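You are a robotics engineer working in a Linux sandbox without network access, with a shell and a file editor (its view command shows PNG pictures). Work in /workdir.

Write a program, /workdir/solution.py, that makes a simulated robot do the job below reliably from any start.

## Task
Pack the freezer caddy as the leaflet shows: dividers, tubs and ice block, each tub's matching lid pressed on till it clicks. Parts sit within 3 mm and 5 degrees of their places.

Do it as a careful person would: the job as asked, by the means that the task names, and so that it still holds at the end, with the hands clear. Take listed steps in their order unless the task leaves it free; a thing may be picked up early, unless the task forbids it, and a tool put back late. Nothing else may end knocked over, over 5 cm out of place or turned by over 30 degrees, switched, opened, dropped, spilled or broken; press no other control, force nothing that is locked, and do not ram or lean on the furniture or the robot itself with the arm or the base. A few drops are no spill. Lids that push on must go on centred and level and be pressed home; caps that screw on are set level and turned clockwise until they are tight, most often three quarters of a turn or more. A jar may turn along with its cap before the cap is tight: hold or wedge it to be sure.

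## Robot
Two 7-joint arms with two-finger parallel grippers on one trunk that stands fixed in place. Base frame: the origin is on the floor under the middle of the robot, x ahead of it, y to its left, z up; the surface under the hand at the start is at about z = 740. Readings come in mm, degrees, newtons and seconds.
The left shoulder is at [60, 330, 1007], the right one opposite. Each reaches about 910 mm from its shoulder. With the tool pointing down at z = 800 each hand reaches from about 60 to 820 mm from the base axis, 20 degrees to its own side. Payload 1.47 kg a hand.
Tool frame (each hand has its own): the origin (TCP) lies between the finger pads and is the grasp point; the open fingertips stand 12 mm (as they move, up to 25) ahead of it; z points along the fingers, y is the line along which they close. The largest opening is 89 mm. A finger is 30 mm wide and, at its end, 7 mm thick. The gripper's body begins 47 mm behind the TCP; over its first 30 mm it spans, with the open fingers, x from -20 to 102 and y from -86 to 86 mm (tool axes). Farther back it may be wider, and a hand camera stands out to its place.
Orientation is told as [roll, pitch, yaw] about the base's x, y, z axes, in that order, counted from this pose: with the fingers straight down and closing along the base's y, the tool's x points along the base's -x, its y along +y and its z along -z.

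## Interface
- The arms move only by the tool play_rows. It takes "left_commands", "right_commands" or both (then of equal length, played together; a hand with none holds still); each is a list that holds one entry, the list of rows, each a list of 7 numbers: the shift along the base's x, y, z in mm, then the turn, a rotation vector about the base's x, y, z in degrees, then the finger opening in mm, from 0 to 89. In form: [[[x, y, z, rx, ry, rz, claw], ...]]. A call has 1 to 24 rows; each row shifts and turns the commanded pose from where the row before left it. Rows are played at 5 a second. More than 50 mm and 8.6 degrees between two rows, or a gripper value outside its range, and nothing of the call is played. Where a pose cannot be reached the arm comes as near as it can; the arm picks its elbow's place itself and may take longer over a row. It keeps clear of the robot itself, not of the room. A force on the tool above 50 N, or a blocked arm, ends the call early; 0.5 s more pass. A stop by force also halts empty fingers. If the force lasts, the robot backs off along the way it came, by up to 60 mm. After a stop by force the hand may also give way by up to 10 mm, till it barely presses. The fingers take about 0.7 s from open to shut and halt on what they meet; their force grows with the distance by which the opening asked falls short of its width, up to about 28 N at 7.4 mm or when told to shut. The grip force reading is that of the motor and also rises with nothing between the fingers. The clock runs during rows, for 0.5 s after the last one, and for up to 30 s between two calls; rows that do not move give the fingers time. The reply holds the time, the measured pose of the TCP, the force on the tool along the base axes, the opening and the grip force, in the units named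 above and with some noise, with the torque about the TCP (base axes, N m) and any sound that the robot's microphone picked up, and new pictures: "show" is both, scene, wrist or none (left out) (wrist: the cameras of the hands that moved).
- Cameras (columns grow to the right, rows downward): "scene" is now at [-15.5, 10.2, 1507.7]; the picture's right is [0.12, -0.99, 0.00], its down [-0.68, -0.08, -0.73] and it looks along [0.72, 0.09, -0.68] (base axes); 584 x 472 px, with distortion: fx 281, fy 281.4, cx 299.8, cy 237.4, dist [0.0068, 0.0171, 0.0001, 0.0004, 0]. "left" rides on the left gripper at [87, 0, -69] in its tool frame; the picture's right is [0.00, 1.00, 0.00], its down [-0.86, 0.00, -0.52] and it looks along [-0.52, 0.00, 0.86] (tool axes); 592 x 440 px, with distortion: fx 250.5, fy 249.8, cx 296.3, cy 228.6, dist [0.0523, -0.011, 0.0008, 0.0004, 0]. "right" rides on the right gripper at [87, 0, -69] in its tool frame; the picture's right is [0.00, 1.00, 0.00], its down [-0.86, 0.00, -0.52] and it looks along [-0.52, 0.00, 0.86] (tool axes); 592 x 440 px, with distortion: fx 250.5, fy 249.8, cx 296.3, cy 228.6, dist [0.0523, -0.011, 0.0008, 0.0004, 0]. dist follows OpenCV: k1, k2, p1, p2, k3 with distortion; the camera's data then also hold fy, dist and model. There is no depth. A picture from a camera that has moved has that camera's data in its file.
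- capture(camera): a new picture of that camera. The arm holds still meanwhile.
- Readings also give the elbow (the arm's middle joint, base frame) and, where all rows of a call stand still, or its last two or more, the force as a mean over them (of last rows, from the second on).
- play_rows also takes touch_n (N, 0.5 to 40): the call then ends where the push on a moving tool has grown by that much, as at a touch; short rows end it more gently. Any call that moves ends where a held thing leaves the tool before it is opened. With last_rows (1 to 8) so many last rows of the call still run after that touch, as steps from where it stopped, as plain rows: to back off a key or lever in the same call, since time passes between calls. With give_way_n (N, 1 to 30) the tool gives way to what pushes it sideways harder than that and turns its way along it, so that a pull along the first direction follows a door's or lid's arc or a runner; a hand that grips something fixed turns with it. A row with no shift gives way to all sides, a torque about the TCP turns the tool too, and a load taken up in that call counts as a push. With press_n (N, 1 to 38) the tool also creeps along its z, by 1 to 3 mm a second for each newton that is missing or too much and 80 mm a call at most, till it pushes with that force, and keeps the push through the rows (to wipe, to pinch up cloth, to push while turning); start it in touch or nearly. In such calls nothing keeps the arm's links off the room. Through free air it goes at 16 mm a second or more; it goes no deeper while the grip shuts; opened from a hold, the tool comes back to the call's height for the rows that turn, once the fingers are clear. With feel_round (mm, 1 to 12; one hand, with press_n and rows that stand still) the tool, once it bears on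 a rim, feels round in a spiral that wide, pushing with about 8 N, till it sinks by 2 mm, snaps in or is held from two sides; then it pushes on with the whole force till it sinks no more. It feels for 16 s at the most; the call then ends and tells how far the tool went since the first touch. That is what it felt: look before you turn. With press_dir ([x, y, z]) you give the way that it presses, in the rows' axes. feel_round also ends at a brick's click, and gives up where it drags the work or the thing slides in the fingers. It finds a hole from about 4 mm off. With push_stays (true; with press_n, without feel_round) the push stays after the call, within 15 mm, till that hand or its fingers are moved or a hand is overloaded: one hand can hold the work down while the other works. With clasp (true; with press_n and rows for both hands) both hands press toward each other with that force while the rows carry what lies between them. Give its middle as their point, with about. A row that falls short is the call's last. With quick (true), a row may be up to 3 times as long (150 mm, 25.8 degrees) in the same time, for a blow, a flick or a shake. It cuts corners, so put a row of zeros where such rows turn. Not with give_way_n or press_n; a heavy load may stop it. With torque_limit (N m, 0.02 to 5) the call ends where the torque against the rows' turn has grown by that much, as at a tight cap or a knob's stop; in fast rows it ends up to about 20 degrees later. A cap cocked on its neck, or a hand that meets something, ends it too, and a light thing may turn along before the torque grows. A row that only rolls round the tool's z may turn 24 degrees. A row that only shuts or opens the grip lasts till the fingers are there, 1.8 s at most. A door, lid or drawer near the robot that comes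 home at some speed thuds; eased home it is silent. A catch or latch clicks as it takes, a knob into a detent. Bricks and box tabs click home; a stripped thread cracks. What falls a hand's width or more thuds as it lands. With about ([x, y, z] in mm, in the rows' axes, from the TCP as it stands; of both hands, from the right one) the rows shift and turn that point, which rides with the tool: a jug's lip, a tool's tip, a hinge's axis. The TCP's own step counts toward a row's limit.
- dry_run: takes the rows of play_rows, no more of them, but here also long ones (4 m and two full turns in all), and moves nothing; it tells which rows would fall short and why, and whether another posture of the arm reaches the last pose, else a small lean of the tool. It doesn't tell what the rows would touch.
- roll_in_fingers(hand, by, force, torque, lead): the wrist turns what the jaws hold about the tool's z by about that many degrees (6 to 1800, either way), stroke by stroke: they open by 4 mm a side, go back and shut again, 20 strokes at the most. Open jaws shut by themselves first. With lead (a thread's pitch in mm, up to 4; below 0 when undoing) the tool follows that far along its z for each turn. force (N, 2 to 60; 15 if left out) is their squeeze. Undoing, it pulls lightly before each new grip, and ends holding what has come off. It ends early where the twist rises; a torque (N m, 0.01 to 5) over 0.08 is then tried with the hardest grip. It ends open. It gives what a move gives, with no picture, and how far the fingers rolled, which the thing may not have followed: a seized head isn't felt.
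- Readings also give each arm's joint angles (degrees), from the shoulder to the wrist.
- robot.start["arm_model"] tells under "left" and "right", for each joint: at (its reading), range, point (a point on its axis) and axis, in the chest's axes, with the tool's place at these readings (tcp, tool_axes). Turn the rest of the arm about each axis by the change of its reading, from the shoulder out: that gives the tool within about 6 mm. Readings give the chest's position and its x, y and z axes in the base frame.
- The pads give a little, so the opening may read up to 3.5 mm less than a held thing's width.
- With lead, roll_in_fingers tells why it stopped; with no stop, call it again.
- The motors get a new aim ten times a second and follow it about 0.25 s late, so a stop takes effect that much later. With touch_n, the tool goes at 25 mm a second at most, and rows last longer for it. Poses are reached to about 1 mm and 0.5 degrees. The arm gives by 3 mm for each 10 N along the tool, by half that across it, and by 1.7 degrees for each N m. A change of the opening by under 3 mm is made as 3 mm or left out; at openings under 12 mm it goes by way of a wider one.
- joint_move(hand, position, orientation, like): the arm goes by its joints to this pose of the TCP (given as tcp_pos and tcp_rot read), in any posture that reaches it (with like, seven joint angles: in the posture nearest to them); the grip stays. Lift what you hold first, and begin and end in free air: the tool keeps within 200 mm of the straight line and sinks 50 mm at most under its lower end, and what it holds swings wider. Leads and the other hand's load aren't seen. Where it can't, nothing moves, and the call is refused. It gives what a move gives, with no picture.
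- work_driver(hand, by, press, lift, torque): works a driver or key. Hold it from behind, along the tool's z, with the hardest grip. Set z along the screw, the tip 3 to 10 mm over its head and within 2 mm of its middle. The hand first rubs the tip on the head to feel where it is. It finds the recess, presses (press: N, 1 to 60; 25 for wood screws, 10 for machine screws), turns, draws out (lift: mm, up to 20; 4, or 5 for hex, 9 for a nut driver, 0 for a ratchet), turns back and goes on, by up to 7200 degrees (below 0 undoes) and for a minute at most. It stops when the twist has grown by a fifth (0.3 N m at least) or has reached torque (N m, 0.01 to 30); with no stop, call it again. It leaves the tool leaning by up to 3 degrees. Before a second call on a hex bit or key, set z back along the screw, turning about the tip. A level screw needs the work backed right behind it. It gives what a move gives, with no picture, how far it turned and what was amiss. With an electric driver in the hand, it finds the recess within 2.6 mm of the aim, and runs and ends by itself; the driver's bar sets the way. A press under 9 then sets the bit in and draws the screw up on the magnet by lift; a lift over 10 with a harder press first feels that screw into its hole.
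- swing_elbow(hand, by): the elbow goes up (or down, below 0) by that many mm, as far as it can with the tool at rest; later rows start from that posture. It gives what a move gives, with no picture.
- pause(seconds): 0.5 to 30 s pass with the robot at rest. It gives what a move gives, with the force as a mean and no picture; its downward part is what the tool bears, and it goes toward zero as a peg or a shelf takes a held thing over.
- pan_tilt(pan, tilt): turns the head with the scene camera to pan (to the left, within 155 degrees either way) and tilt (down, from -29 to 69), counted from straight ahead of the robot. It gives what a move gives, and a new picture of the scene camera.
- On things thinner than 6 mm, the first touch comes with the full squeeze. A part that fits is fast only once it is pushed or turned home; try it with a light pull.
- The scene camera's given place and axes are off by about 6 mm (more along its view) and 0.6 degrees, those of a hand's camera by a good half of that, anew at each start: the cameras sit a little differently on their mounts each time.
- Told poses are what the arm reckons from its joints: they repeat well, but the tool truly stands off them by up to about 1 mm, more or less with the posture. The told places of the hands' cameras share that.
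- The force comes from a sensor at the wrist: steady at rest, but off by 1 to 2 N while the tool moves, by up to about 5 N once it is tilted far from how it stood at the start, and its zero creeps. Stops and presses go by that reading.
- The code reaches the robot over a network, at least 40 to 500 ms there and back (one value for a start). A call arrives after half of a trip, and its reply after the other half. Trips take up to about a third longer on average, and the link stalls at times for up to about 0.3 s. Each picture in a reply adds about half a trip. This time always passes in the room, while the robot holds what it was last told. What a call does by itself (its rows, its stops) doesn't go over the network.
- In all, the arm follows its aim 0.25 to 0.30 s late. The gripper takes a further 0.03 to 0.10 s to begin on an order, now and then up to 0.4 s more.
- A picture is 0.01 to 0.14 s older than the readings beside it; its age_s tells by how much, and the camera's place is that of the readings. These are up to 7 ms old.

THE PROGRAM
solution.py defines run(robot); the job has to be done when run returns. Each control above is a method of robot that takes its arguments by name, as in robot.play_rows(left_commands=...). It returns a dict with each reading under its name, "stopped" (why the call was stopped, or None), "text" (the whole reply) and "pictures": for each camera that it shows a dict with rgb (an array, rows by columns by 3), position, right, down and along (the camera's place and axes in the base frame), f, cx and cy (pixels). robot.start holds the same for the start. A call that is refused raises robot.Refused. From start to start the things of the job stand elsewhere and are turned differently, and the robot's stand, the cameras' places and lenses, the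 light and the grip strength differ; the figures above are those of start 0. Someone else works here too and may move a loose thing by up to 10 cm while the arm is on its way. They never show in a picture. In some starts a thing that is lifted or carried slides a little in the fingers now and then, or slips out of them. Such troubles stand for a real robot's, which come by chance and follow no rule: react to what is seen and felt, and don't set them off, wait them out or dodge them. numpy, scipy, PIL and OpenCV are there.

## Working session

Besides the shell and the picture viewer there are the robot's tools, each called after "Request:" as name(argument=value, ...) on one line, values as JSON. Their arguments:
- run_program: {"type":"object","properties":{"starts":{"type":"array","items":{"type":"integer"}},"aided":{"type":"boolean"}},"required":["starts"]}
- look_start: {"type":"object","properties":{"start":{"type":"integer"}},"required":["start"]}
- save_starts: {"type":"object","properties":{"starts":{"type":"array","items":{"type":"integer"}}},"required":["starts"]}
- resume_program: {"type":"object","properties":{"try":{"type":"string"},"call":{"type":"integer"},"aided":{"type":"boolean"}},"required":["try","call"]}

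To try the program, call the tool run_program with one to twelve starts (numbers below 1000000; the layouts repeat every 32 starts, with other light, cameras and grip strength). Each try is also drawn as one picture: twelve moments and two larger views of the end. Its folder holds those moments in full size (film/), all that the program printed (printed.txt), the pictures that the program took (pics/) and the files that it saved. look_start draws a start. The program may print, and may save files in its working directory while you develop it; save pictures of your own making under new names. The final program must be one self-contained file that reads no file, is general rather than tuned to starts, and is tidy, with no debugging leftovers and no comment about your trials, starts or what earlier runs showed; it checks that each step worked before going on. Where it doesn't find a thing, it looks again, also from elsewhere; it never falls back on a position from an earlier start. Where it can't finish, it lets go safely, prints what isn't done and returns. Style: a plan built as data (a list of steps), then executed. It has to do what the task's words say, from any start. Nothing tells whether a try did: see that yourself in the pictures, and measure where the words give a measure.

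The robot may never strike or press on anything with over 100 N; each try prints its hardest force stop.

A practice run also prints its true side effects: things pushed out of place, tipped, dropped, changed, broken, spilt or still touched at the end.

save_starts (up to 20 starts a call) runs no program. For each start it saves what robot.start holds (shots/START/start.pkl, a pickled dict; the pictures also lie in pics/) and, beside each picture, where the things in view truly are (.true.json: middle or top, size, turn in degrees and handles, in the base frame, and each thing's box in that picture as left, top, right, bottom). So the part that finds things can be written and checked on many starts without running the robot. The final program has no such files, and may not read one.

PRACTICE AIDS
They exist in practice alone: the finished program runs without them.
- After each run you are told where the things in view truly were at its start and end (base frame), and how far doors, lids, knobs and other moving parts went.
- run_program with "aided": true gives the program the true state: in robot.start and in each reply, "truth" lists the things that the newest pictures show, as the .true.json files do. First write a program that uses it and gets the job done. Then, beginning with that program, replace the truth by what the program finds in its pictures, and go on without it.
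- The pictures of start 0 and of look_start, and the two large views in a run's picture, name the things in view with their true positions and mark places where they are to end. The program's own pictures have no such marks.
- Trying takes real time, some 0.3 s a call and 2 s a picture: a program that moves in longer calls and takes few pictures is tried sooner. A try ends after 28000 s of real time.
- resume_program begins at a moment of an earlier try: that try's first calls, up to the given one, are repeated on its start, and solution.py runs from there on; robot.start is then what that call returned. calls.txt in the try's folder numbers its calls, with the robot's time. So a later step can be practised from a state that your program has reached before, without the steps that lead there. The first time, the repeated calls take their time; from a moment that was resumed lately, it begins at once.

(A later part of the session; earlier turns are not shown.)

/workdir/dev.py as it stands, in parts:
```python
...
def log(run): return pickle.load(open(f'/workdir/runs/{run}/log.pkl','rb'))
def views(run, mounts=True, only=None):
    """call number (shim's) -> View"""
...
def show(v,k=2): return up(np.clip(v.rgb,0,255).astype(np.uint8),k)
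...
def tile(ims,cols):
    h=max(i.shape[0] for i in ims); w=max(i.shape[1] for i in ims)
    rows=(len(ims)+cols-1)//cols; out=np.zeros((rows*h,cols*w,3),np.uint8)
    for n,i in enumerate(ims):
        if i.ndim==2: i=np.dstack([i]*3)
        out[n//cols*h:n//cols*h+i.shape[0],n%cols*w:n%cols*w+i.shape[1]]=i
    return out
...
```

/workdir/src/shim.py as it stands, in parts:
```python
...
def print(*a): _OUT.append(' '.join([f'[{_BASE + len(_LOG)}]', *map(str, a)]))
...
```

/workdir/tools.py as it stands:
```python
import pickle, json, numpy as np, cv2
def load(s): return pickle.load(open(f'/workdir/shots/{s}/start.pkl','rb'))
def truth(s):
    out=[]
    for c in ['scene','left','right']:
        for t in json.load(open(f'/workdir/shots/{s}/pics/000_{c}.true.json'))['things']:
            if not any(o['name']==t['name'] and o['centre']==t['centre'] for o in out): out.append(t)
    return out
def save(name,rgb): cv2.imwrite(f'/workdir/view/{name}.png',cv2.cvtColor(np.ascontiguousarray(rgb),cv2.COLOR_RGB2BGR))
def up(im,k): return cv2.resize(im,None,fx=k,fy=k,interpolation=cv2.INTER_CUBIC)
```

Request:
run_program(starts=[1,2,3,4], aided=true)

```text
start 1: the program ran to its end; ended at 1168 s after 689 calls; force stops 0; side effects: none; picture: runs/013_start1/film.png
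truly, at the start (base frame, mm): freezer caddy middle [567.0, -40.0, 758.0], turned -83.0 degrees; long divider middle [791.0, -43.0, 762.0], turned -91.0 degrees; short divider middle [719.0, 35.0, 762.0], turned -91.0 degrees; short divider middle [718.0, -121.0, 762.0], turned -91.0 degrees; short divider middle [754.0, -121.0, 762.0], turned -91.0 degrees; frozen tomato tub middle [685.0, 267.0, 772.0], turned -92.0 degrees; frozen tomato tub middle [574.0, 364.0, 772.0], turned -90.0 degrees; frozen tomato tub middle [760.0, 181.0, 772.0], turned -90.0 degrees; frozen broth tub middle [574.0, 273.0, 772.0], turned -90.0 degrees; frozen spinach tub middle [667.0, 182.0, 772.0], turned -90.0 degrees; frozen spinach tub middle [664.0, 371.0, 772.0], turned 104.0 degrees; frozen broth tub middle [777.0, 281.0, 772.0], turned 59.0 degrees; ice block middle [574.0, 182.0, 776.0], turned -90.0 degrees; tub lid middle [534.0, -488.0, 750.0], turned -91.0 degrees; tub lid middle [713.0, -336.0, 750.0], turned -173.0 degrees; tub lid middle [726.0, -468.0, 750.0], turned 138.0 degrees
truly, at the end (base frame, mm): freezer caddy middle [567.0, -41.0, 758.0], turned -83.0 degrees; long divider middle [567.0, -41.0, 762.0], turned -83.0 degrees; short divider middle [567.0, -41.0, 762.0], turned 7.0 degrees; short divider middle [559.0, 29.0, 762.0], turned -173.0 degrees; short divider middle [575.0, -111.0, 762.0], turned -173.0 degrees; frozen tomato tub middle [598.0, -2.0, 772.0], turned 156.0 degrees; frozen tomato tub middle [606.0, -73.0, 772.0], turned 172.0 degrees; frozen broth tub middle [538.0, -78.0, 772.0], turned -122.0 degrees; frozen spinach tub middle [521.0, 59.0, 772.0], turned -109.0 degrees; frozen spinach tub middle [529.0, -12.0, 772.0], turned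 68.0 degrees; frozen broth tub middle [614.0, -142.0, 772.0], turned 26.0 degrees; ice block middle [399.0, -146.0, 768.0], turned -138.0 degrees; tub lid middle [606.0, -73.0, 798.0], turned -79.0 degrees; tub lid middle [589.0, 66.0, 798.0], turned -120.0 degrees; tub lid middle [598.0, -2.0, 798.0], turned -152.0 degrees; tub lid middle [538.0, -78.0, 798.0], turned 37.0 degrees
37, in move
    raise Trouble(f"the {self.side} arm was {stopped}")
<run_path>.Trouble: the left arm was stopped in row 12 (left hand): the arm was blocked; the commanded pose is now the measured one

[356] Trouble with the spinach tub at -105, -35 mm from the caddy's middle: the spinach tub is not where it was
[466]    SLID
[534] Trouble with the ice block at 105, -35 mm from the caddy's middle: the left arm was stopped in row 10 (left hand): the held 
[589] Trouble with the ice block at 105, -35 mm from the caddy's middle: no ice block was found
[643] Trouble with the ice block at 105, -35 mm from the caddy's middle: no ice block was found

start 2: the program ran to its end; ended at 1489 s after 863 calls; force stops 0; side effects: none; picture: runs/013_start2/film.png
truly, at the start (base frame, mm): freezer caddy middle [527.0, 95.0, 758.0], turned 170.0 degrees; long divider middle [796.0, 100.0, 762.0], turned -90.0 degrees; short divider middle [724.0, 178.0, 762.0], turned -90.0 degrees; short divider middle [724.0, 22.0, 762.0], turned -90.0 degrees; short divider middle [760.0, 22.0, 762.0], turned -90.0 degrees; frozen tomato tub middle [660.0, 412.0, 772.0], turned -90.0 degrees; frozen tomato tub middle [567.0, 503.0, 772.0], turned -90.0 degrees; frozen tomato tub middle [756.0, 403.0, 772.0], turned 144.0 degrees; frozen broth tub middle [567.0, 412.0, 772.0], turned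 -90.0 degrees; frozen spinach tub middle [655.0, 311.0, 772.0], turned 90.0 degrees; frozen spinach tub middle [772.0, 493.0, 772.0], turned 171.0 degrees; frozen broth tub middle [660.0, 503.0, 772.0], turned -90.0 degrees; ice block middle [567.0, 321.0, 776.0], turned -90.0 degrees; tub lid middle [562.0, -308.0, 750.0], turned -87.0 degrees; tub lid middle [646.0, -122.0, 750.0], turned -87.0 degrees; tub lid middle [726.0, -179.0, 750.0], turned -79.0 degrees
truly, at the end (base frame, mm): freezer caddy middle [521.0, 93.0, 758.0], turned 170.0 degrees; long divider middle [521.0, 93.0, 762.0], turned -10.0 degrees; short divider middle [452.0, 106.0, 762.0], turned -100.0 degrees; short divider middle [521.0, 93.0, 762.0], turned -100.0 degrees; short divider middle [590.0, 81.0, 762.0], turned -100.0 degrees; frozen tomato tub middle [485.0, 137.0, 772.0], turned -127.0 degrees; frozen tomato tub middle [414.0, 148.0, 772.0], turned -162.0 degrees; frozen tomato tub middle [569.0, 118.0, 772.0], turned 110.0 degrees; frozen broth tub middle [631.0, 110.0, 772.0], turned -132.0 degrees; frozen spinach tub middle [655.0, 311.0, 772.0], turned 90.0 degrees; frozen spinach tub middle [772.0, 493.0, 772.0], turned 171.0 degrees; frozen broth tub middle [660.0, 503.0, 772.0], turned -90.0 degrees; ice block middle [567.0, 321.0, 776.0], turned -90.0 degrees; tub lid middle [560.0, -305.0, 750.0], turned -88.0 degrees; tub lid middle [485.0, 137.0, 799.0], turned -126.0 degrees; tub lid middle [414.0, 148.0, 798.0], turned -56.0 degrees
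              ~~~^^^^^^^^^^^^
  File "solution.py", line 1159, in do
    raise Trouble(f"{step} did not succeed")
<run_path>.Trouble: the red lid at -35, 35 mm from the caddy's middle did not succeed

its place
[365] Trouble with the broth tub at 105, 35 mm from the caddy's middle: the broth tub is not where it was
[530] Trouble with the red lid at -35, 35 mm from the caddy's middle: the red lid does not lie in the fingers as it should
[598]    SLID
[598] Trouble with the red lid at -35, 35 mm from the caddy's middle: the tomato tub is not in its place
[666] Trouble with the red lid at -35, 35 mm from the caddy's middle: the tomato tub is not in its place
[735]    SLID
[735] Trouble with the red lid at -35, 35 mm from the caddy's middle: the tomato tub is not in its place
[804]    SLID
[804] Trouble with the red lid at -35, 35 mm from the caddy's middle: the tomato tub is not in its place

start 3: the program ran to its end; ended at 1004 s after 547 calls; force stops 0; side effects: none; picture: runs/013_start3/film.png
truly, at the start (base frame, mm): freezer caddy middle [543.0, 56.0, 758.0], turned -82.0 degrees; long divider middle [781.0, 50.0, 762.0], turned -94.0 degrees; short divider middle [714.0, 132.0, 762.0], turned -94.0 degrees; short divider middle [704.0, -23.0, 762.0], turned -94.0 degrees; short divider middle [740.0, -26.0, 762.0], turned -94.0 degrees; frozen tomato tub middle [706.0, 349.0, 772.0], turned -139.0 degrees; frozen tomato tub middle [567.0, 453.0, 772.0], turned -90.0 degrees; frozen tomato tub middle [753.0, 271.0, 772.0], turned -90.0 degrees; frozen broth tub middle [611.0, 369.0, 772.0], turned -108.0 degrees; frozen spinach tub middle [660.0, 271.0, 772.0], turned -90.0 degrees; frozen spinach tub middle [753.0, 453.0, 772.0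], turned -90.0 degrees; frozen broth tub middle [660.0, 453.0, 772.0], turned -90.0 degrees; ice block middle [567.0, 271.0, 776.0], turned -90.0 degrees; tub lid middle [552.0, -363.0, 750.0], turned -91.0 degrees; tub lid middle [564.0, -188.0, 750.0], turned 28.0 degrees; tub lid middle [748.0, -355.0, 750.0], turned -5.0 degrees
truly, at the end (base frame, mm): freezer caddy middle [542.0, 54.0, 758.0], turned -82.0 degrees; long divider middle [542.0, 54.0, 762.0], turned -82.0 degrees; short divider middle [542.0, 54.0, 762.0], turned 8.0 degrees; short divider middle [532.0, 123.0, 762.0], turned -172.0 degrees; short divider middle [552.0, -15.0, 762.0], turned -172.0 degrees; frozen tomato tub middle [562.0, 163.0, 772.0], turned -158.0 degrees; frozen tomato tub middle [581.0, 23.0, 772.0], turned 148.0 degrees; frozen tomato tub middle [572.0, 93.0, 772.0], turned 166.0 degrees; frozen broth tub middle [611.0, 369.0, 772.0], turned -108.0 degrees; frozen spinach tub middle [660.0, 271.0, 772.0], turned -90.0 degrees; frozen spinach tub middle [753.0, 453.0, 772.0], turned -90.0 degrees; frozen broth tub middle [592.0, -45.0, 772.0], turned 152.0 degrees; ice block middle [567.0, 271.0, 776.0], turned -90.0 degrees; tub lid middle [552.0, -363.0, 750.0], turned -91.0 degrees; tub lid middle [561.0, -121.0, 752.0], turned 36.0 degrees; tub lid middle [745.0, -235.0, 750.0], turned -18.0 degrees
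             ~~~^^^^^^^^^^^^
  File "solution.py", line 1159, in do
    raise Trouble(f"{step} did not succeed")
<run_path>.Trouble: the red lid at -105, 35 mm from the caddy's middle did not succeed

[251] Trouble with the red lid at -105, 35 mm from the caddy's middle: the right arm was stopped in row 5 (right hand): the held t
[312] Trouble with the red lid at -105, 35 mm from the caddy's middle: the red lid is not where it was
[372] Trouble with the red lid at -105, 35 mm from the caddy's middle: the red lid is not where it was
[432] Trouble with the red lid at -105, 35 mm from the caddy's middle: the red lid is not where it was
[493] Trouble with the red lid at -105, 35 mm from the caddy's middle: the red lid is not where it was

start 4: the program ran to its end; ended at 988 s after 613 calls; force stops 0; side effects: none; picture: runs/013_start4/film.png
truly, at the start (base frame, mm): freezer caddy middle [587.0, 159.0, 758.0], turned -95.0 degrees; long divider middle [784.0, 139.0, 762.0], turned -90.0 degrees; short divider middle [711.0, 217.0, 762.0], turned -90.0 degrees; short divider middle [712.0, 61.0, 762.0], turned -90.0 degrees; short divider middle [748.0, 61.0, 762.0], turned -90.0 degrees; frozen tomato tub middle [669.0, 470.0, 772.0], turned -90.0 degrees; frozen tomato tub middle [576.0, 562.0, 772.0], turned -90.0 degrees; frozen tomato tub middle [741.0, 440.0, 772.0], turned -10.0 degrees; frozen broth tub middle [576.0, 471.0, 772.0], turned -90.0 degrees; frozen spinach tub middle [668.0, 379.0, 772.0], turned -90.0 degrees; frozen spinach tub middle [780.0, 529.0, 772.0], turned 61.0 degrees; frozen broth tub middle [669.0, 561.0, 772.0], turned -90.0 degrees; ice block middle [575.0, 380.0, 776.0], turned -90.0 degrees; tub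 lid middle [566.0, -293.0, 750.0], turned -82.0 degrees; tub lid middle [744.0, -85.0, 750.0], turned 57.0 degrees; tub lid middle [738.0, -178.0, 750.0], turned -82.0 degrees
truly, at the end (base frame, mm): freezer caddy middle [588.0, 159.0, 758.0], turned -95.0 degrees; long divider middle [588.0, 159.0, 762.0], turned -95.0 degrees; short divider middle [588.0, 159.0, 762.0], turned -5.0 degrees; short divider middle [594.0, 229.0, 762.0], turned -5.0 degrees; short divider middle [581.0, 89.0, 762.0], turned -5.0 degrees; frozen tomato tub middle [633.0, 260.0, 772.0], turned -134.0 degrees; frozen tomato tub middle [620.0, 121.0, 772.0], turned 124.0 degrees; frozen tomato tub middle [627.0, 189.0, 772.0], turned -138.0 degrees; frozen broth tub middle [613.0, 50.0, 772.0], turned 134.0 degrees; frozen spinach tub middle [564.0, 266.0, 772.0], turned -141.0 degrees; frozen spinach tub middle [556.0, 197.0, 772.0], turned 13.0 degrees; frozen broth tub middle [550.0, 128.0, 772.0], turned -154.0 degrees; ice block middle [545.0, 57.0, 776.0], turned -96.0 degrees; tub lid middle [627.0, 189.0, 798.0], turned -92.0 degrees; tub lid middle [620.0, 121.0, 798.0], turned 73.0 degrees; tub lid middle [633.0, 260.0, 798.0], turned -55.0 degrees
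[99] Trouble with the short divider at -70, 0 mm from the caddy's middle: the short divider is not in the fingers
[483]    SLID
[576] Trouble with the ice block at 105, -35 mm from the caddy's middle: the fingers met something beside the ice block
```

```bash
cd /workdir; ls -la --time-style=full-iso runs/013_start*/log.pkl; cat > s.sh <<'E'
#!/bin/bash
# s.sh RUN [from to] : show out.txt
awk -F'[][]' -v a=${2:-0} -v b=${3:-99999} '$2+0>=a && $2+0<=b' runs/$1/out.txt | sed 's/  */ /g; s/\[ /[/g' | cut -c1-${W:-190}
E
chmod +x s.sh; for s in 1 2 3 4; do echo == $s; ./s.sh 013_start$s | grep -E 'Trouble|SLID|survey' | cut -c1-170 | head -24; done
```

```text
-rw-r--r-- 1 agent agent 2877163 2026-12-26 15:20:38.838264486 +0000 runs/013_start1/log.pkl
-rw-r--r-- 1 agent agent 3546181 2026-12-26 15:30:07.930238929 +0000 runs/013_start2/log.pkl
-rw-r--r-- 1 agent agent 2231423 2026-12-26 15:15:44.234277716 +0000 runs/013_start3/log.pkl
-rw-r--r-- 1 agent agent 2583362 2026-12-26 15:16:24.434275911 +0000 runs/013_start4/log.pkl
== 1
[56] survey [566.39 -41.37 740. ] -83.30651659251072 16 3 ['tomato tub', 'red lid', 'spinach tub'] [('tomato tub', 758, 181), ('red lid', 725, -468), ('tomato tub', 685, 
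[74] survey [566.39 -41.37 740. ] -83.30651659251072 19 2 [] [('tomato tub', 758, 181), ('tomato tub', 574, 364), ('spinach tub', 664, 371), ('yellow lid', 523, -390), ('
[356] Trouble with the spinach tub at -105, -35 mm from the caddy's middle: the spinach tub is not where it was
[373] survey [565.98 -42.09 740. ] -83.46618143818911 7 3 [] [('spinach tub', 665, 181), ('yellow lid', 626, -490), ('ice block', 573, 182), ('green lid', 628, -399), ('s
[466] SLID
[534] Trouble with the ice block at 105, -35 mm from the caddy's middle: the left arm was stopped in row 10 (left hand): the held thing left the tool; the commanded pose 
[553] survey [566.05 -41.68 740. ] -83.42728483041644 0 3 ['ice block'] []
[571] survey [566.05 -41.68 740. ] -83.42728483041644 0 2 ['ice block'] []
[589] survey [566.05 -41.68 740. ] -83.42728483041644 0 3 ['ice block'] []
[589] Trouble with the ice block at 105, -35 mm from the caddy's middle: no ice block was found
[607] survey [566.14 -41.69 740. ] -83.41765063470358 0 3 ['ice block'] []
[625] survey [566.14 -41.69 740. ] -83.41765063470358 0 2 ['ice block'] []
[643] survey [566.14 -41.69 740. ] -83.41765063470358 0 3 ['ice block'] []
[643] Trouble with the ice block at 105, -35 mm from the caddy's middle: no ice block was found
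[661] survey [565.94 -41.53 740. ] -83.42616899950103 0 2 ['ice block'] []
[679] survey [565.94 -41.53 740. ] -83.42616899950103 0 2 ['ice block'] []
 raise Trouble(f"no {step.kind.name} was found")
<run_path>.Trouble: no ice block was found
 self.survey()
 File "solution.py", line 910, in survey
 raise Trouble(f"the {self.side} arm was {stopped}")
<run_path>.Trouble: the left arm was stopped in row 12 (left hand): the arm was blocked; the commanded pose is now the measured one
== 2
[56] survey [526.99 95.48 740. ] -9.875154906446028 17 3 ['tomato tub', 'spinach tub'] [('ice block', 567, 321), ('green lid', 552, -124), ('spinach tub', 771, 492), ('ye
[74] survey [527.01 95.49 740. ] -9.878582128186167 18 3 ['spinach tub'] [('ice block', 567, 321), ('green lid', 552, -124), ('spinach tub', 771, 492), ('yellow lid', 653
[92] survey [527.01 95.49 740. ] -9.878582128186167 18 2 ['spinach tub'] [('ice block', 567, 321), ('green lid', 552, -124), ('spinach tub', 771, 492), ('yellow lid', 653
[116] Trouble with the short divider at -70, 0 mm from the caddy's middle: the short divider is not in the fingers
[136] survey [527.46 95.07 740. ] -9.97183751315589 16 3 ['tomato tub', 'spinach tub'] [('ice block', 567, 320), ('spinach tub', 772, 492), ('green lid', 553, -126), ('re
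[154] survey [527.29 94.67 740. ] -9.970653136218232 17 3 ['spinach tub'] [('ice block', 567, 320), ('spinach tub', 772, 492), ('green lid', 553, -126), ('red lid', 645, 
[172] survey [527.29 94.67 740. ] -9.970653136218232 17 2 ['spinach tub'] [('ice block', 567, 320), ('spinach tub', 772, 492), ('green lid', 553, -126), ('yellow lid', 75
[185] SLID
[199] Trouble with the short divider at -70, 0 mm from the caddy's middle: the short divider does not go into its place
[221] survey [525.1 93.47 740. ] -9.221013668218857 16 3 ['tomato tub', 'spinach tub'] [('spinach tub', 771, 493), ('red lid', 645, -120), ('yellow lid', 652, -302), ('ye
[239] survey [525.44 93.42 740. ] -9.229223352279801 17 3 ['spinach tub'] [('spinach tub', 771, 493), ('red lid', 645, -120), ('yellow lid', 652, -302), ('green lid', 554
[257] survey [525.44 93.42 740. ] -9.229223352279801 17 2 ['spinach tub'] [('spinach tub', 771, 493), ('red lid', 645, -120), ('yellow lid', 652, -302), ('green lid', 554
[365] Trouble with the broth tub at 105, 35 mm from the caddy's middle: the broth tub is not where it was
[383] survey [525.14 93.71 740. ] -9.251869871918796 11 3 ['spinach tub'] [('red lid', 645, -120), ('yellow lid', 752, -268), ('yellow lid', 652, -302), ('red lid', 724, 
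[401] survey [525.14 93.52 740. ] -9.26826859232595 11 3 ['spinach tub'] [('red lid', 727, -179), ('red lid', 645, -121), ('green lid', 552, -125), ('yellow lid', 752, -2
[419] survey [525.14 93.52 740. ] -9.26826859232595 11 2 ['spinach tub'] [('red lid', 727, -179), ('red lid', 645, -121), ('green lid', 552, -125), ('yellow lid', 752, -2
[530] Trouble with the red lid at -35, 35 mm from the caddy's middle: the red lid does not lie in the fingers as it should
[551] survey [521.93 93.99 740. ] -9.996110589073933 8 3 ['red lid', 'spinach tub'] [('green lid', 554, -125), ('green lid', 649, -211), ('yellow lid', 752, -268), ('ice 
[569] survey [521.93 93.99 740. ] -9.996110589073933 8 3 ['red lid', 'spinach tub'] [('green lid', 554, -125), ('green lid', 649, -211), ('yellow lid', 752, -268), ('yell
[587] survey [521.93 93.99 740. ] -9.996110589073933 8 2 ['red lid', 'spinach tub'] [('green lid', 554, -125), ('green lid', 649, -211), ('yellow lid', 752, -268), ('yell
[598] SLID
[598] Trouble with the red lid at -35, 35 mm from the caddy's middle: the tomato tub is not in its place
[620] survey [521.68 93.19 740. ] -10.102500658786747 8 3 ['red lid', 'spinach tub'] [('green lid', 553, -126), ('spinach tub', 772, 492), ('yellow lid', 752, -268), ('re
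[638] survey [521.68 92.81 740. ] -10.131562486786928 8 3 ['red lid', 'spinach tub'] [('green lid', 553, -126), ('spinach tub', 772, 492), ('yellow lid', 752, -268), ('ye
== 3
[56] survey [542.77 54.73 740. ] -82.26323500392823 17 2 ['tomato tub', 'spinach tub'] [('broth tub', 611, 369), ('spinach tub', 752, 452), ('red lid', 562, -189), ('red 
[74] survey [542.77 54.73 740. ] -82.26323500392823 18 2 ['spinach tub'] [('broth tub', 611, 369), ('spinach tub', 752, 452), ('red lid', 562, -189), ('red lid', 550, -36
[92] survey [542.77 54.73 740. ] -82.26323500392823 18 2 ['spinach tub'] [('broth tub', 611, 369), ('spinach tub', 752, 452), ('red lid', 562, -189), ('red lid', 550, -36
[251] Trouble with the red lid at -105, 35 mm from the caddy's middle: the right arm was stopped in row 5 (right hand): the held thing left the tool; the commanded pose i
[271] survey [541.74 53.28 740. ] -82.06846864791534 10 2 ['spinach tub'] [('broth tub', 611, 368), ('green lid', 645, -275), ('red lid', 550, -364), ('green lid', 743, -
[289] survey [541.85 53.57 740. ] -82.02946448668082 10 2 ['spinach tub'] [('broth tub', 611, 368), ('red lid', 550, -364), ('yellow lid', 552, -273), ('green lid', 645, 
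[307] survey [541.85 53.57 740. ] -82.02946448668082 10 2 ['spinach tub'] [('broth tub', 611, 368), ('red lid', 550, -364), ('yellow lid', 552, -273), ('green lid', 743, 
[312] Trouble with the red lid at -105, 35 mm from the caddy's middle: the red lid is not where it was
[331] survey [541.91 53.36 740. ] -82.03024152614832 9 2 ['spinach tub', 'spinach tub'] [('broth tub', 611, 368), ('red lid', 550, -364), ('yellow lid', 643, -366), ('gre
[349] survey [541.66 53.52 740. ] -82.04266113636159 9 2 ['spinach tub', 'spinach tub'] [('broth tub', 611, 368), ('red lid', 550, -364), ('yellow lid', 643, -366), ('yel
[367] survey [541.66 53.52 740. ] -82.04266113636159 9 2 ['spinach tub', 'spinach tub'] [('broth tub', 611, 368), ('red lid', 550, -364), ('yellow lid', 643, -366), ('yel
[372] Trouble with the red lid at -105, 35 mm from the caddy's middle: the red lid is not where it was
[391] survey [541.93 53.32 740. ] -82.06223838422211 9 2 ['spinach tub', 'spinach tub'] [('broth tub', 611, 368), ('yellow lid', 643, -366), ('green lid', 645, -275), ('g
[409] survey [541.54 53.56 740. ] -82.06353229425663 9 2 ['spinach tub', 'spinach tub'] [('broth tub', 611, 368), ('yellow lid', 643, -366), ('red lid', 550, -364), ('yel
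[427] survey [541.54 53.56 740. ] -82.06353229425663 10 2 ['spinach tub'] [('broth tub', 611, 368), ('yellow lid', 643, -366), ('red lid', 550, -364), ('yellow lid', 552,
[432] Trouble with the red lid at -105, 35 mm from the caddy's middle: the red lid is not where it was
[451] survey [541.81 53.48 740. ] -82.00731288132445 9 2 ['spinach tub', 'spinach tub'] [('broth tub', 611, 368), ('yellow lid', 643, -366), ('red lid', 550, -364), ('gre
[469] survey [541.75 53.44 740. ] -82.05576972883213 9 2 ['spinach tub', 'spinach tub'] [('broth tub', 611, 368), ('yellow lid', 643, -366), ('red lid', 550, -364), ('gre
[487] survey [541.75 53.44 740. ] -82.05576972883213 10 2 ['spinach tub'] [('broth tub', 611, 368), ('yellow lid', 643, -366), ('red lid', 550, -364), ('green lid', 645, 
[493] Trouble with the red lid at -105, 35 mm from the caddy's middle: the red lid is not where it was
[511] survey [541.69 53.45 740. ] -82.04354058630062 10 2 ['spinach tub'] [('yellow lid', 643, -366), ('ice block', 566, 270), ('red lid', 550, -364), ('broth tub', 611, 
[529] survey [541.75 53.79 740. ] -82.0494185389247 10 2 ['spinach tub'] [('yellow lid', 643, -366), ('red lid', 550, -364), ('yellow lid', 552, -273), ('ice block', 566,
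[547] survey [541.75 53.79 740. ] -82.0494185389247 10 2 ['spinach tub'] [('yellow lid', 643, -366), ('red lid', 550, -364), ('yellow lid', 552, -273), ('spinach tub', 75
 raise Trouble(f"{step} did not succeed")
== 4
[57] survey [587.57 157.72 740. ] -95.31965315703735 18 3 ['spinach tub'] [('tomato tub', 577, 561), ('spinach tub', 781, 528), ('red lid', 743, -84), ('red lid', 738, -1
[75] survey [587.57 157.72 740. ] -95.31965315703735 19 3 [] [('tomato tub', 577, 561), ('spinach tub', 781, 528), ('red lid', 743, -84), ('red lid', 738, -176), ('yellow
[99] Trouble with the short divider at -70, 0 mm from the caddy's middle: the short divider is not in the fingers
[119] survey [587.78 158.04 740. ] -95.33453129648622 17 3 ['spinach tub'] [('tomato tub', 577, 561), ('tomato tub', 669, 469), ('tomato tub', 742, 439), ('spinach tub', 
[137] survey [587.78 158.04 740. ] -95.33453129648622 18 3 [] [('tomato tub', 577, 561), ('tomato tub', 669, 469), ('tomato tub', 742, 439), ('spinach tub', 781, 528), ('
[483] SLID
[576] Trouble with the ice block at 105, -35 mm from the caddy's middle: the fingers met something beside the ice block
[594] survey [588.14 158.41 740. ] -95.25729994293076 1 3 [] [('ice block', 575, 379)]
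```

View /workdir/runs/013_start1/film.png

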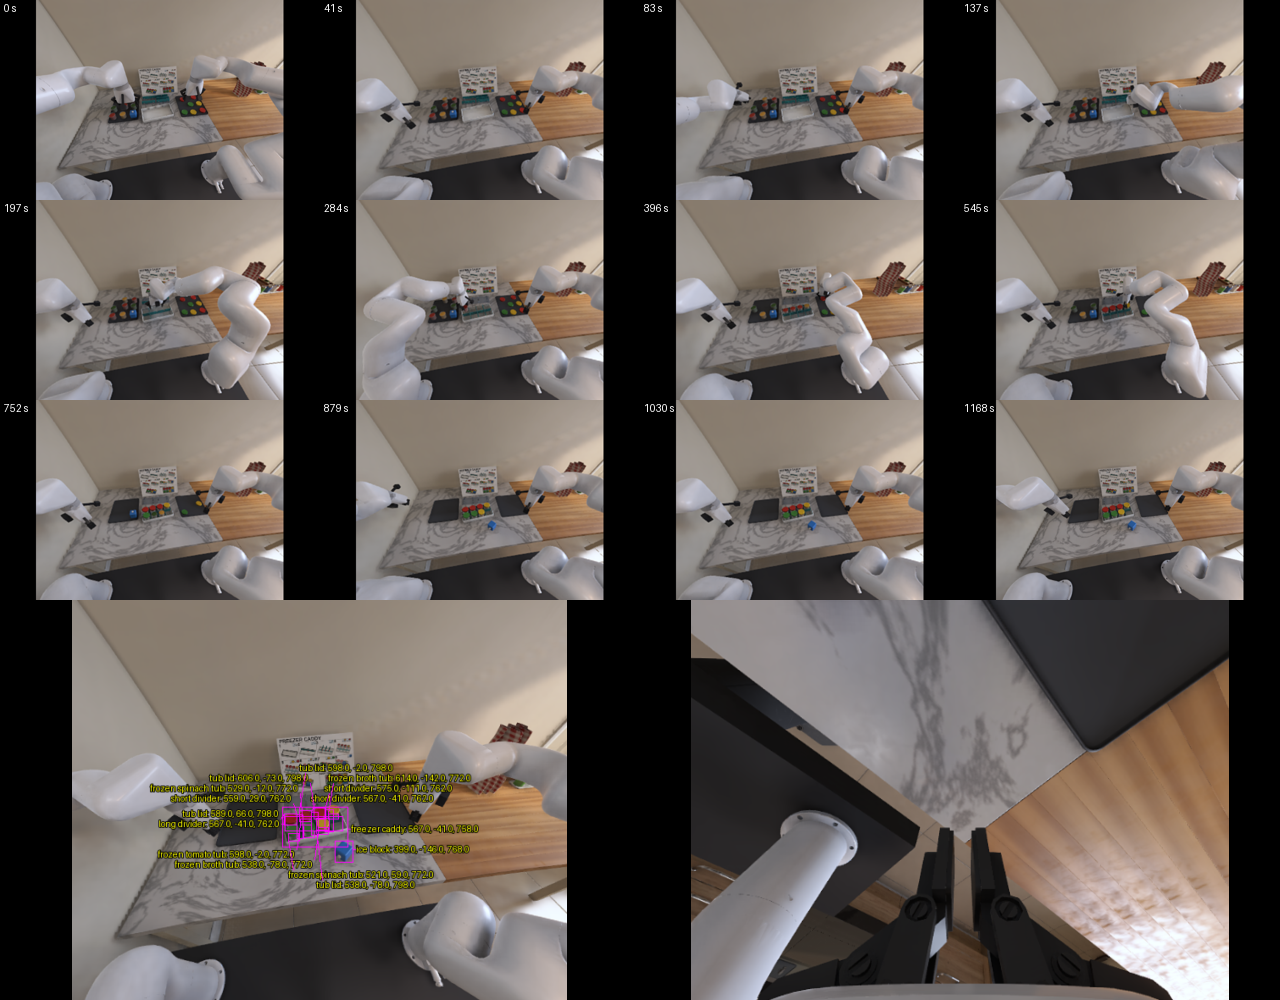

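```bash
cd /workdir && ./s.sh 013_start1 455 472 | grep -v survey;  ./s.sh 013_start1 520 536 | grep -v survey; cat > L.py <<'E'
import sys
from dev import *
L=log(sys.argv[1])
for i in range(int(sys.argv[2])-1,min(len(L),int(sys.argv[3]))):
    n,k,e=L[i]
    if n=='capture': print(i+1,'capture',k['camera']); continue
    side='left' if 'left_commands' in k else 'right'
    rows=np.array(k[side+'_commands'][0])
    print(i+1,f"t={e['time']:.1f}",side[0],len(rows),'rows',rows[:,:6].sum(0).round(0),'claw',rows[-1,6],'touch',k.get('touch_n'),'->',np.array(e[side+'_tcp_pos']),np.array(e[side+'_tcp_rot']).round(0),'F',np.array(e[side+'_ft_force']),'gap',e[side+'_finger_gap'],e[side+'_grasp_force'],(e['stopped'] or '')[:75],[l for l in e['text'].split('\n') if l.startswith('heard')] or '')
E
python3 L.py 013_start1 526 536; python3 L.py 013_start1 679 690
```

```text
[455] caddy [-0.29 0.45 0.08 0.2 ] 0.88 145 [0.1 0.09 0.07]
[455] OFF [0.68 0.55 -1.65 0. ] 1.0 68
[455] STEP 16 the green lid at -35, -35 mm from the caddy's middle
[456] take left cost 2.3 at [536.52 -306.63 744. ] tilt [-0. 25. 0.] 135.0
[458] spot [1.38 -1.71 -2.17 0. ] 1.0 70
[461] spot [0.56 1.08 -2.22 0. ] 0.94 62
[462] gripped 60.1 27.9 [0.3 0.4 -0.3] [0. 0.52 0.15]
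[466] in hand [1.16 -0.02 -1.82 0. 0. -0.01] 0.91 50 slid [1.01 0.01 -4.41 0. -4.05 0.02] 0.98 [0.77 1.97]
[466] SLID
[466] caddy [-0.02 2.19 -1.12 -0.06] 0.91 64 [0.74 0.1 0.12]
[466] tub [-0.47 0.01 -2.32] 0.98 63
[468] in hand [0.23 -0.11 0.19 0. 0. -0.01] 0.93 51 slid [0.34 -0.11 0.48 0. 0.58 -0.01] 0.93 [0.85 2.04]
[469] lowered [0.56 0.01 -0.98] [-0.05 -0.3 -0.18] [0. 2. -2.]
[524] caddy [-0.21 0.02 0.15 -0.01] 0.96 110 [0.3 0.11 0.08]
[524] OFF [0.5 0.09 -1.38 0. ] 1.0 68
[524] STEP 18 the ice block at 105, -35 mm from the caddy's middle
[525] take left cost 0.1 at [573.99 182.41 744. ] tilt [0. 0. 0.] 164.84304487433678
[527] spot [0.32 -0.12 0.45 0.07] 1.0 87
[530] spot [0.37 0.01 0.04 0.53] 1.0 47
[531] gripped 15.1 27.8 [-0.1 0.1 1.8] [-0.06 -0.64 0.96]
[534] Trouble with the ice block at 105, -35 mm from the caddy's middle: the left arm was stopped in row 10 (left hand): the held thing left the tool; the commanded pose is now the measured 
526 t=860.8 l 11 rows [ 145. -182. -157.   -0.    0.   30.] claw 89.0 touch None -> [516.  197.5 842.9] [ -0.  -0. 164.] F [ 0.4  0.8 -0.8] gap 88.9 0.0  
527 capture left
528 t=862.9 l 6 rows [ 58. -15.  -3.  -0.  -0.   0.] claw 36.0 touch None -> [573.5 182.2 840.5] [  0.   0. 165.] F [ 0.4  0.7 -0.8] gap 35.6 0.0  
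529 t=864.6 l 5 rows [  0.   0. -14.   0.   0.   0.] claw 36.0 touch 5 -> [573.6 182.1 826.5] [  0.   0. 165.] F [ 0.3  0.6 -0.3] gap 35.6 0.1  
530 capture left
531 t=866.3 l 2 rows [0. 0. 0. 0. 0. 0.] claw 4.0 touch None -> [573.6 181.9 827.2] [  0.   0. 165.] F [-0.1  0.1  1.8] gap 15.1 27.8  
532 t=867.8 l 4 rows [ 0.  0. 14.  0.  0.  0.] claw 4.0 touch None -> [573.6 182.5 840.6] [  0.   0. 165.] F [ 0.6  0.8 -2.9] gap 15.1 27.4  
533 t=869.5 l 5 rows [ 0.  0. 61.  0.  0.  0.] claw 4.0 touch None -> [574.  182.6 900.9] [  0.   0. 165.] F [ 0.4  0.7 -2.6] gap 15.1 27.8  
534 t=871.9 l 11 rows [ -74. -326.    0.    0.    0.    7.] claw 4.0 touch None -> [ 502.5 -134.4  901.7] [ -0.   0. 172.] F [ 0.8  0.9 -0.6] gap 4.7 0.0 stopped in row 10 (left hand): the held thing left the tool; the commanded  
535 t=873.2 l 2 rows [0. 0. 0. 0. 0. 0.] claw 36.0 touch None -> [ 502.5 -134.9  901.6] [ -0.   0. 172.] F [ 0.1  0.6 -0.9] gap 35.6 0.1  
536 t=874.5 l 3 rows [ 0.  0. 20.  0.  0.  0.] claw 36.0 touch None -> [ 502.5 -134.8  921.9] [ -0.   0. 172.] F [ 0.7  0.7 -0.9] gap 35.6 0.0  
679 capture right
680 t=1151.4 r 13 rows [-121. -380.   44.  -12.   28.   45.] claw 10.0 touch None -> [ 370.2 -380.  1000.6] [  -0.   -0. -135.] F [ 0.1  0.3 -0.5] gap 9.1 0.0  
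681 t=1154.0 l 10 rows [251. 100. -74. -12. -28.  45.] claw 10.0 touch None -> [621.5 479.9 925.3] [ -0.  31. 180.] F [ 0.6 -0.1  0.1] gap 9.6 0.1  
682 capture left
683 t=1156.3 l 6 rows [  -0. -110.    0.   -0.   -0.   -0.] claw 10.0 touch None -> [621.5 370.3 926. ] [   0.   31. -180.] F [ 0.9 -0.2  0. ] gap 9.6 0.1  
684 capture left
685 t=1158.6 l 7 rows [  -0. -160.    0.    0.   -0.   -0.] claw 10.0 touch None -> [621.  209.9 926.1] [   0.   31. -180.] F [ 0.7 -0.1  0. ] gap 9.6 0.0  
686 capture left
687 t=1160.9 l 7 rows [  -0. -160.   -0.    0.   -0.   -0.] claw 10.0 touch None -> [621.5  50.2 926.4] [ -0.  31. 180.] F [ 0.8 -0.1 -0.1] gap 9.6 0.0  
688 capture left
689 t=1167.5 l 14 rows [-251.  330.   74.   11.   28.  -45.] claw 10.0 touch None -> [425.9 303.8 987.8] [ -0.   8. 145.] F [ 0.5  0.8 -0.8] gap 9.6 0.0 stopped in row 12 (left hand): the arm was blocked; the commanded pose is n 
```

```bash
cd /workdir && for s in 1 2 3 4; do echo == $s; python3 - <<E
import re
cur=''
for l in open('runs/013_start$s/out.txt'):
    n=l[:l.find(']')+1]
    if 'STEP' in l: 
        print(cur); cur=' '.join(l.split()[:6]).replace('STEP ','').replace(' the','')+':'
    elif 'take' in l: cur+=' T'+l.split()[2][0]+re.search(r'tilt \[\s*\S+\s+(\S+)',l).group(1)
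    elif 'gripped' in l: cur+=' g'+l.split()[2]
    elif 'in hand' in l:
        v=[float(x) for x in re.search(r'slid \[(.*?)\]',l).group(1).split()]; cur+=f' ({v[0]:.1f},{v[2]:.1f},{v[4]:.1f})'
    elif 'SLID' in l: cur+='!'
    elif 'lowered' in l: cur+=' L%s'%re.search(r'\[\s*\S+\s+\S+\s+(\S+?)\s*\]',l[8:]).group(1)
    elif 'OFF' in l:
        v=[float(x) for x in re.search(r'OFF \[(.*?)\]',l).group(1).split()]; cur+=f' OFF{v[0]:.1f},{v[1]:.1f}'
    elif 'Trouble with' in l: cur+=' TROUBLE'
print(cur)
E
done
```

```text
== 1

[74] 0 long divider: Tr29.89 g3.9 (-0.4,1.0,-1.6) (-1.3,0.9,-1.3) L-0.43 OFF-0.6,0.3
[91] 1 short divider: Tr10. g3.9 (0.3,0.5,0.3) (0.1,-0.1,0.2) L0.2 OFF0.2,0.8
[108] 2 short divider: Tl10. g3.9 (-2.5,1.0,2.3) (-1.5,1.7,1.6) L0.19 OFF-0.3,-0.1 OFF-0.4,0.3
[128] 3 short divider: Tr20. g3.9 (0.7,-0.7,0.9) (1.0,-0.5,0.8) L-0.3 OFF0.4,0.2
[146] 4 tomato tub: Tl5. g53.6 (1.9,-0.4,-0.5) (0.7,-0.6,-0.8) L-0.1 OFF-0.4,-0.5
[164] 5 tomato tub: Tl10. g53.6 (3.3,-0.5,-0.6) (0.8,-1.0,-0.7) L0. OFF0.3,0.3
[181] 6 tomato tub: Tl10. g52.8 (3.1,-3.3,0.1) (1.0,-3.0,0.1) L2.61 OFF0.0,-0.4
[198] 7 broth tub: Tl20. g53.6 (0.8,-1.5,-0.7) (0.5,-1.1,-0.4) L0.3 OFF1.0,-0.2
[215] 8 red lid: Tr0. g59.3 (1.3,-1.0,-1.0) (0.3,-1.2,-2.0) L1.5 OFF1.2,-1.3
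[246] 9 red lid: Tr0. g59.5 (0.9,-1.2,-1.6) (0.3,-1.6,-2.5) L1.3 OFF2.2,-0.2 g59.5 OFF-0.1,-0.1
[285] 10 red lid: Tr20. g58.8 (0.6,-0.8,-0.1) (0.1,-1.0,0.8) L1.1 OFF1.4,-0.5
[314] 11 yellow lid: Tr0. g60.1 (0.9,-1.1,-1.1) (0.5,-1.3,-1.5) L1.2 OFF3.0,-1.6 g60.1 OFF0.5,0.2
[353] 12 spinach tub: Tl5. TROUBLE Tl5. g53.3 (2.5,-1.7,-0.8) (0.9,-0.8,-0.7) L-0.1 OFF0.2,0.6
[391] 13 spinach tub: Tl0. g53.6 (-0.1,-1.2,-0.8) (1.5,-1.1,-0.8) L0.01 OFF-0.7,-0.0
[408] 14 broth tub: Tl0. g53.6 (1.6,-0.8,-0.8) (0.3,-0.3,-0.8) L-0. OFF-1.1,0.0
[425] 15 green lid: Tr5. g59.5 (1.1,-2.2,-1.8) (0.6,-1.4,-1.3) L1.3 OFF0.7,0.6
[455] 16 green lid: Tl25. g60.1 (1.0,-4.4,-4.0)! (0.3,0.5,0.6) L-0.98 OFF0.6,0.9
[485] 17 yellow lid: Tr0. g59.5 (2.7,-1.2,-1.4) (0.6,-1.5,-1.9) L1. OFF2.4,0.2 g59.5 OFF0.5,0.1
== 2

[92] 0 long divider: Tl19.93 g4.0 (0.0,0.1,-2.3) (-0.1,-0.6,-0.2) L-0.33 OFF-0.3,-0.4
[110] 1 short divider: Tl10. g12.3 TROUBLE Tl10. g4.0 (0.8,-3.5,-2.4) (0.8,-3.8,-7.2)! L11.09 (0.1,0.4,0.5) (0.0,-0.8,-0.9) L10.69 (0.2,0.0,0.0) (-0.1,-0.4,-0.8) L10.79 TROUBLE Tl10. g4.0 (1.2,-3.1,-2.9) (1.5,-2.9,-3.0) L-0.2 OFF0.5,0.4
[275] 2 short divider: Tl20. g4.0 (-2.5,0.6,-2.7) (-2.4,0.4,-2.8) L-0.19 OFF0.4,0.0
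[292] 3 short divider: Tl29.99 g4.0 (-1.1,-0.1,-1.0) (-3.4,-2.2,-1.6) L-0.63 OFF-1.0,0.3
[309] 4 tomato tub: Tl5. g53.6 (1.0,-1.4,-1.0) (1.1,-1.2,-1.0) L-0.5 OFF-0.0,0.7
[326] 5 tomato tub: Tl10. g52.8 (1.6,-1.5,-0.9) (0.8,-0.7,-0.6) L-0.2 OFF-0.0,0.1
[343] 6 tomato tub: Tl10. g53.6 (1.8,-1.2,-0.6) (0.5,-1.0,-0.5) L-0.4 OFF0.9,-0.7
[360] 7 broth tub: Tl10. TROUBLE Tl10. g53.2 (0.4,-0.8,-0.3) (0.3,-0.8,-0.4) L0. OFF0.2,-0.2
[437] 8 red lid: Tr0. g60.1 (0.5,-2.3,-1.5) (0.7,-1.8,-1.5) L4.9 (1.0,-1.8,-1.4) (0.4,-1.7,-1.8) L1.2 OFF-0.9,-1.9 g60.1 OFF-0.4,0.8
[483] 9 red lid: Tr0. g59.5 (1.2,-1.6,-1.4) (0.9,-1.8,-2.6) L1. OFF0.6,-0.1 Tl0. g60.1 (3.3,-5.6,-1.6) TROUBLE Tl30. g59.1 (0.9,-5.2,-1.4)! TROUBLE Tr20. g59.5 (1.0,-2.9,-1.4) TROUBLE Tr20. g59.5 (1.0,-3.4,-1.4)! TROUBLE Tr20. g59.1 (1.4,-3.5,-1.8)! TROUBLE
_STATES[_BASE + len(_LOG)] = _state(self); print('STEP',:
== 3

[92] 0 long divider: Tr29.95 g3.8 (-0.1,-2.6,1.6) (-0.2,-2.3,1.2) L-0.01 OFF-1.2,0.4
[109] 1 short divider: Tr10. g3.8 (-0.4,-0.8,-1.5) (-0.2,-0.5,-1.4) L0. OFF-0.1,1.2
[126] 2 short divider: Tl10. g3.8 (0.4,-2.6,-0.9) (0.6,-1.6,-1.9) L0.11 OFF-0.1,-0.1
[144] 3 short divider: Tr20. g3.8 (-0.3,-0.8,-0.0) (0.5,-0.8,0.5) L-0.3 OFF-0.0,0.4
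[162] 4 tomato tub: Tl10. g53.5 (2.3,-1.8,-1.0) (0.4,-0.8,-0.4) L0.3 OFF0.1,0.1
[180] 5 tomato tub: Tl10. g53.5 (2.7,-0.8,-0.8) (0.4,-1.8,-1.1) L0.41 OFF-0.1,0.2
[197] 6 tomato tub: Tl10. g53.2 (3.0,-0.7,-0.6) (0.1,-1.2,-0.9) L-0.11 OFF0.1,-0.1
[214] 7 broth tub: Tl10. g52.8 (3.0,-0.7,-0.4) (0.3,-0.9,-0.7) L0.3 OFF2.1,-0.3 g52.8 OFF-0.1,0.6
[241] 8 red lid: Tr5. g59.1 TROUBLE Tr5. TROUBLE Tr5. TROUBLE Tr5. TROUBLE Tl0. TROUBLE
_STATES[_BASE + len(_LOG)] = _state(self); print('STEP',:
== 4

[75] 0 long divider: Tl19.97 g4.0 (-0.1,-0.9,-1.2) (0.4,-0.2,-1.2) L-0.1 OFF0.1,0.5
[93] 1 short divider: Tl10. g9.9 TROUBLE Tl10. g4.0 (0.2,-1.1,-1.6) (-1.0,0.3,-0.2) L-0. OFF0.1,0.3
[155] 2 short divider: Tl10. g4.0 (-0.9,0.5,-0.6) (-0.8,1.0,-0.3) L-0.1 OFF0.2,-0.1 OFF0.2,-0.3
[174] 3 short divider: Tl19.99 g4.0 (0.2,-0.0,0.3) (0.6,-0.9,-1.0) L0.17 OFF-0.3,-0.1 OFF-0.0,-0.7
[193] 4 tomato tub: Tl10. g53.1 (2.7,-1.0,-0.8) (-0.1,0.0,-0.4) L-0.19 OFF0.7,0.5
[210] 5 tomato tub: Tl10. g53.5 (1.5,-0.8,-0.2) (-0.1,-0.1,0.1) L0.2 OFF1.4,-0.2
[227] 6 tomato tub: Tl10. g53.5 (0.6,-0.9,-0.7) (0.7,0.0,-0.6) L0. OFF0.8,-0.7
[244] 7 broth tub: Tl10. g53.1 (1.1,0.5,-0.6) (-0.6,1.1,0.2) L-0.1 OFF0.5,-0.2
[261] 8 red lid: Tr30. g59.1 (0.7,-2.0,-0.1) (0.1,-2.2,-0.9) L1. OFF-0.3,1.1
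[295] 9 red lid: Tr20. g59.1 (1.2,-2.1,-0.2) (0.5,-2.1,0.1) L1.1 OFF1.2,0.3
[326] 10 red lid: Tr30. g59.7 (0.3,-1.8,0.5) (-0.1,-2.3,-1.7) L1.3 OFF0.1,0.4
[357] 11 yellow lid: Tr0. g59.7 (0.4,-1.8,-1.4) (0.6,-2.1,-2.4) L1.2 OFF0.8,0.3
[387] 12 spinach tub: Tl5. g53.1 (1.4,-0.9,-0.8) (1.1,-1.3,-0.7) L-0.1 OFF0.8,0.2
[405] 13 spinach tub: Tl15. g53.5 (2.0,-2.6,-0.4) (0.8,-2.1,-0.1) L0.3 OFF0.6,1.3
[422] 14 broth tub: Tl0. g53.5 (0.5,-0.6,-0.7) (1.3,-0.4,-0.8) L-0.1 OFF0.9,0.2
[439] 15 green lid: Tr25. g59.7 (0.6,-2.3,-0.2) (0.7,-1.9,0.7) L1.2 OFF0.1,1.5
[472] 16 green lid: Tl30. g60.1 (1.0,-3.2,-1.7)! (-0.4,-0.0,-0.7) L-0.98 OFF6.7,1.1 g60.1 OFF-5.4,-0.4 g59.1 OFF-2.5,-0.2 g58.7 OFF-0.2,-0.3
[530] 17 yellow lid: Tr0. g59.1 (-0.1,-1.8,-1.5) (0.8,-1.8,-1.9) L1.1 OFF1.6,0.9 g59.1 OFF-0.1,0.6
[571] 18 ice block: Tl0. TROUBLE Tl0. g15.8 (2.4,-0.4,1.1) (0.4,-0.2,0.7) L0.1 OFF1.1,0.9Traceback (most recent call last):
  File "<stdin>", line 7, in <module>
AttributeError: 'NoneType' object has no attribute 'group'
```

```bash
cd /workdir && cat > /tmp/a.py <<'E'
from dev import *
ims=[]
for s in (1,2,3,4):
    V=views(f'013_start{s}',only=range(40,58))
    Vl=[v for v in V.values() if v.side=='left'][-4:]
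    print(s,[v.n for v in Vl],Vl[0].white)
    ims+= [show(v,2)[100:600,250:950] for v in Vl[:2]]
save('a',tile(ims,2))
E
python3 /tmp/a.py
```

```text
Traceback (most recent call last):
  File "/tmp/a.py", line 6, in <module>
    print(s,[v.n for v in Vl],Vl[0].white)
                              ^^^^^^^^^^^
AttributeError: 'View' object has no attribute 'white'
```

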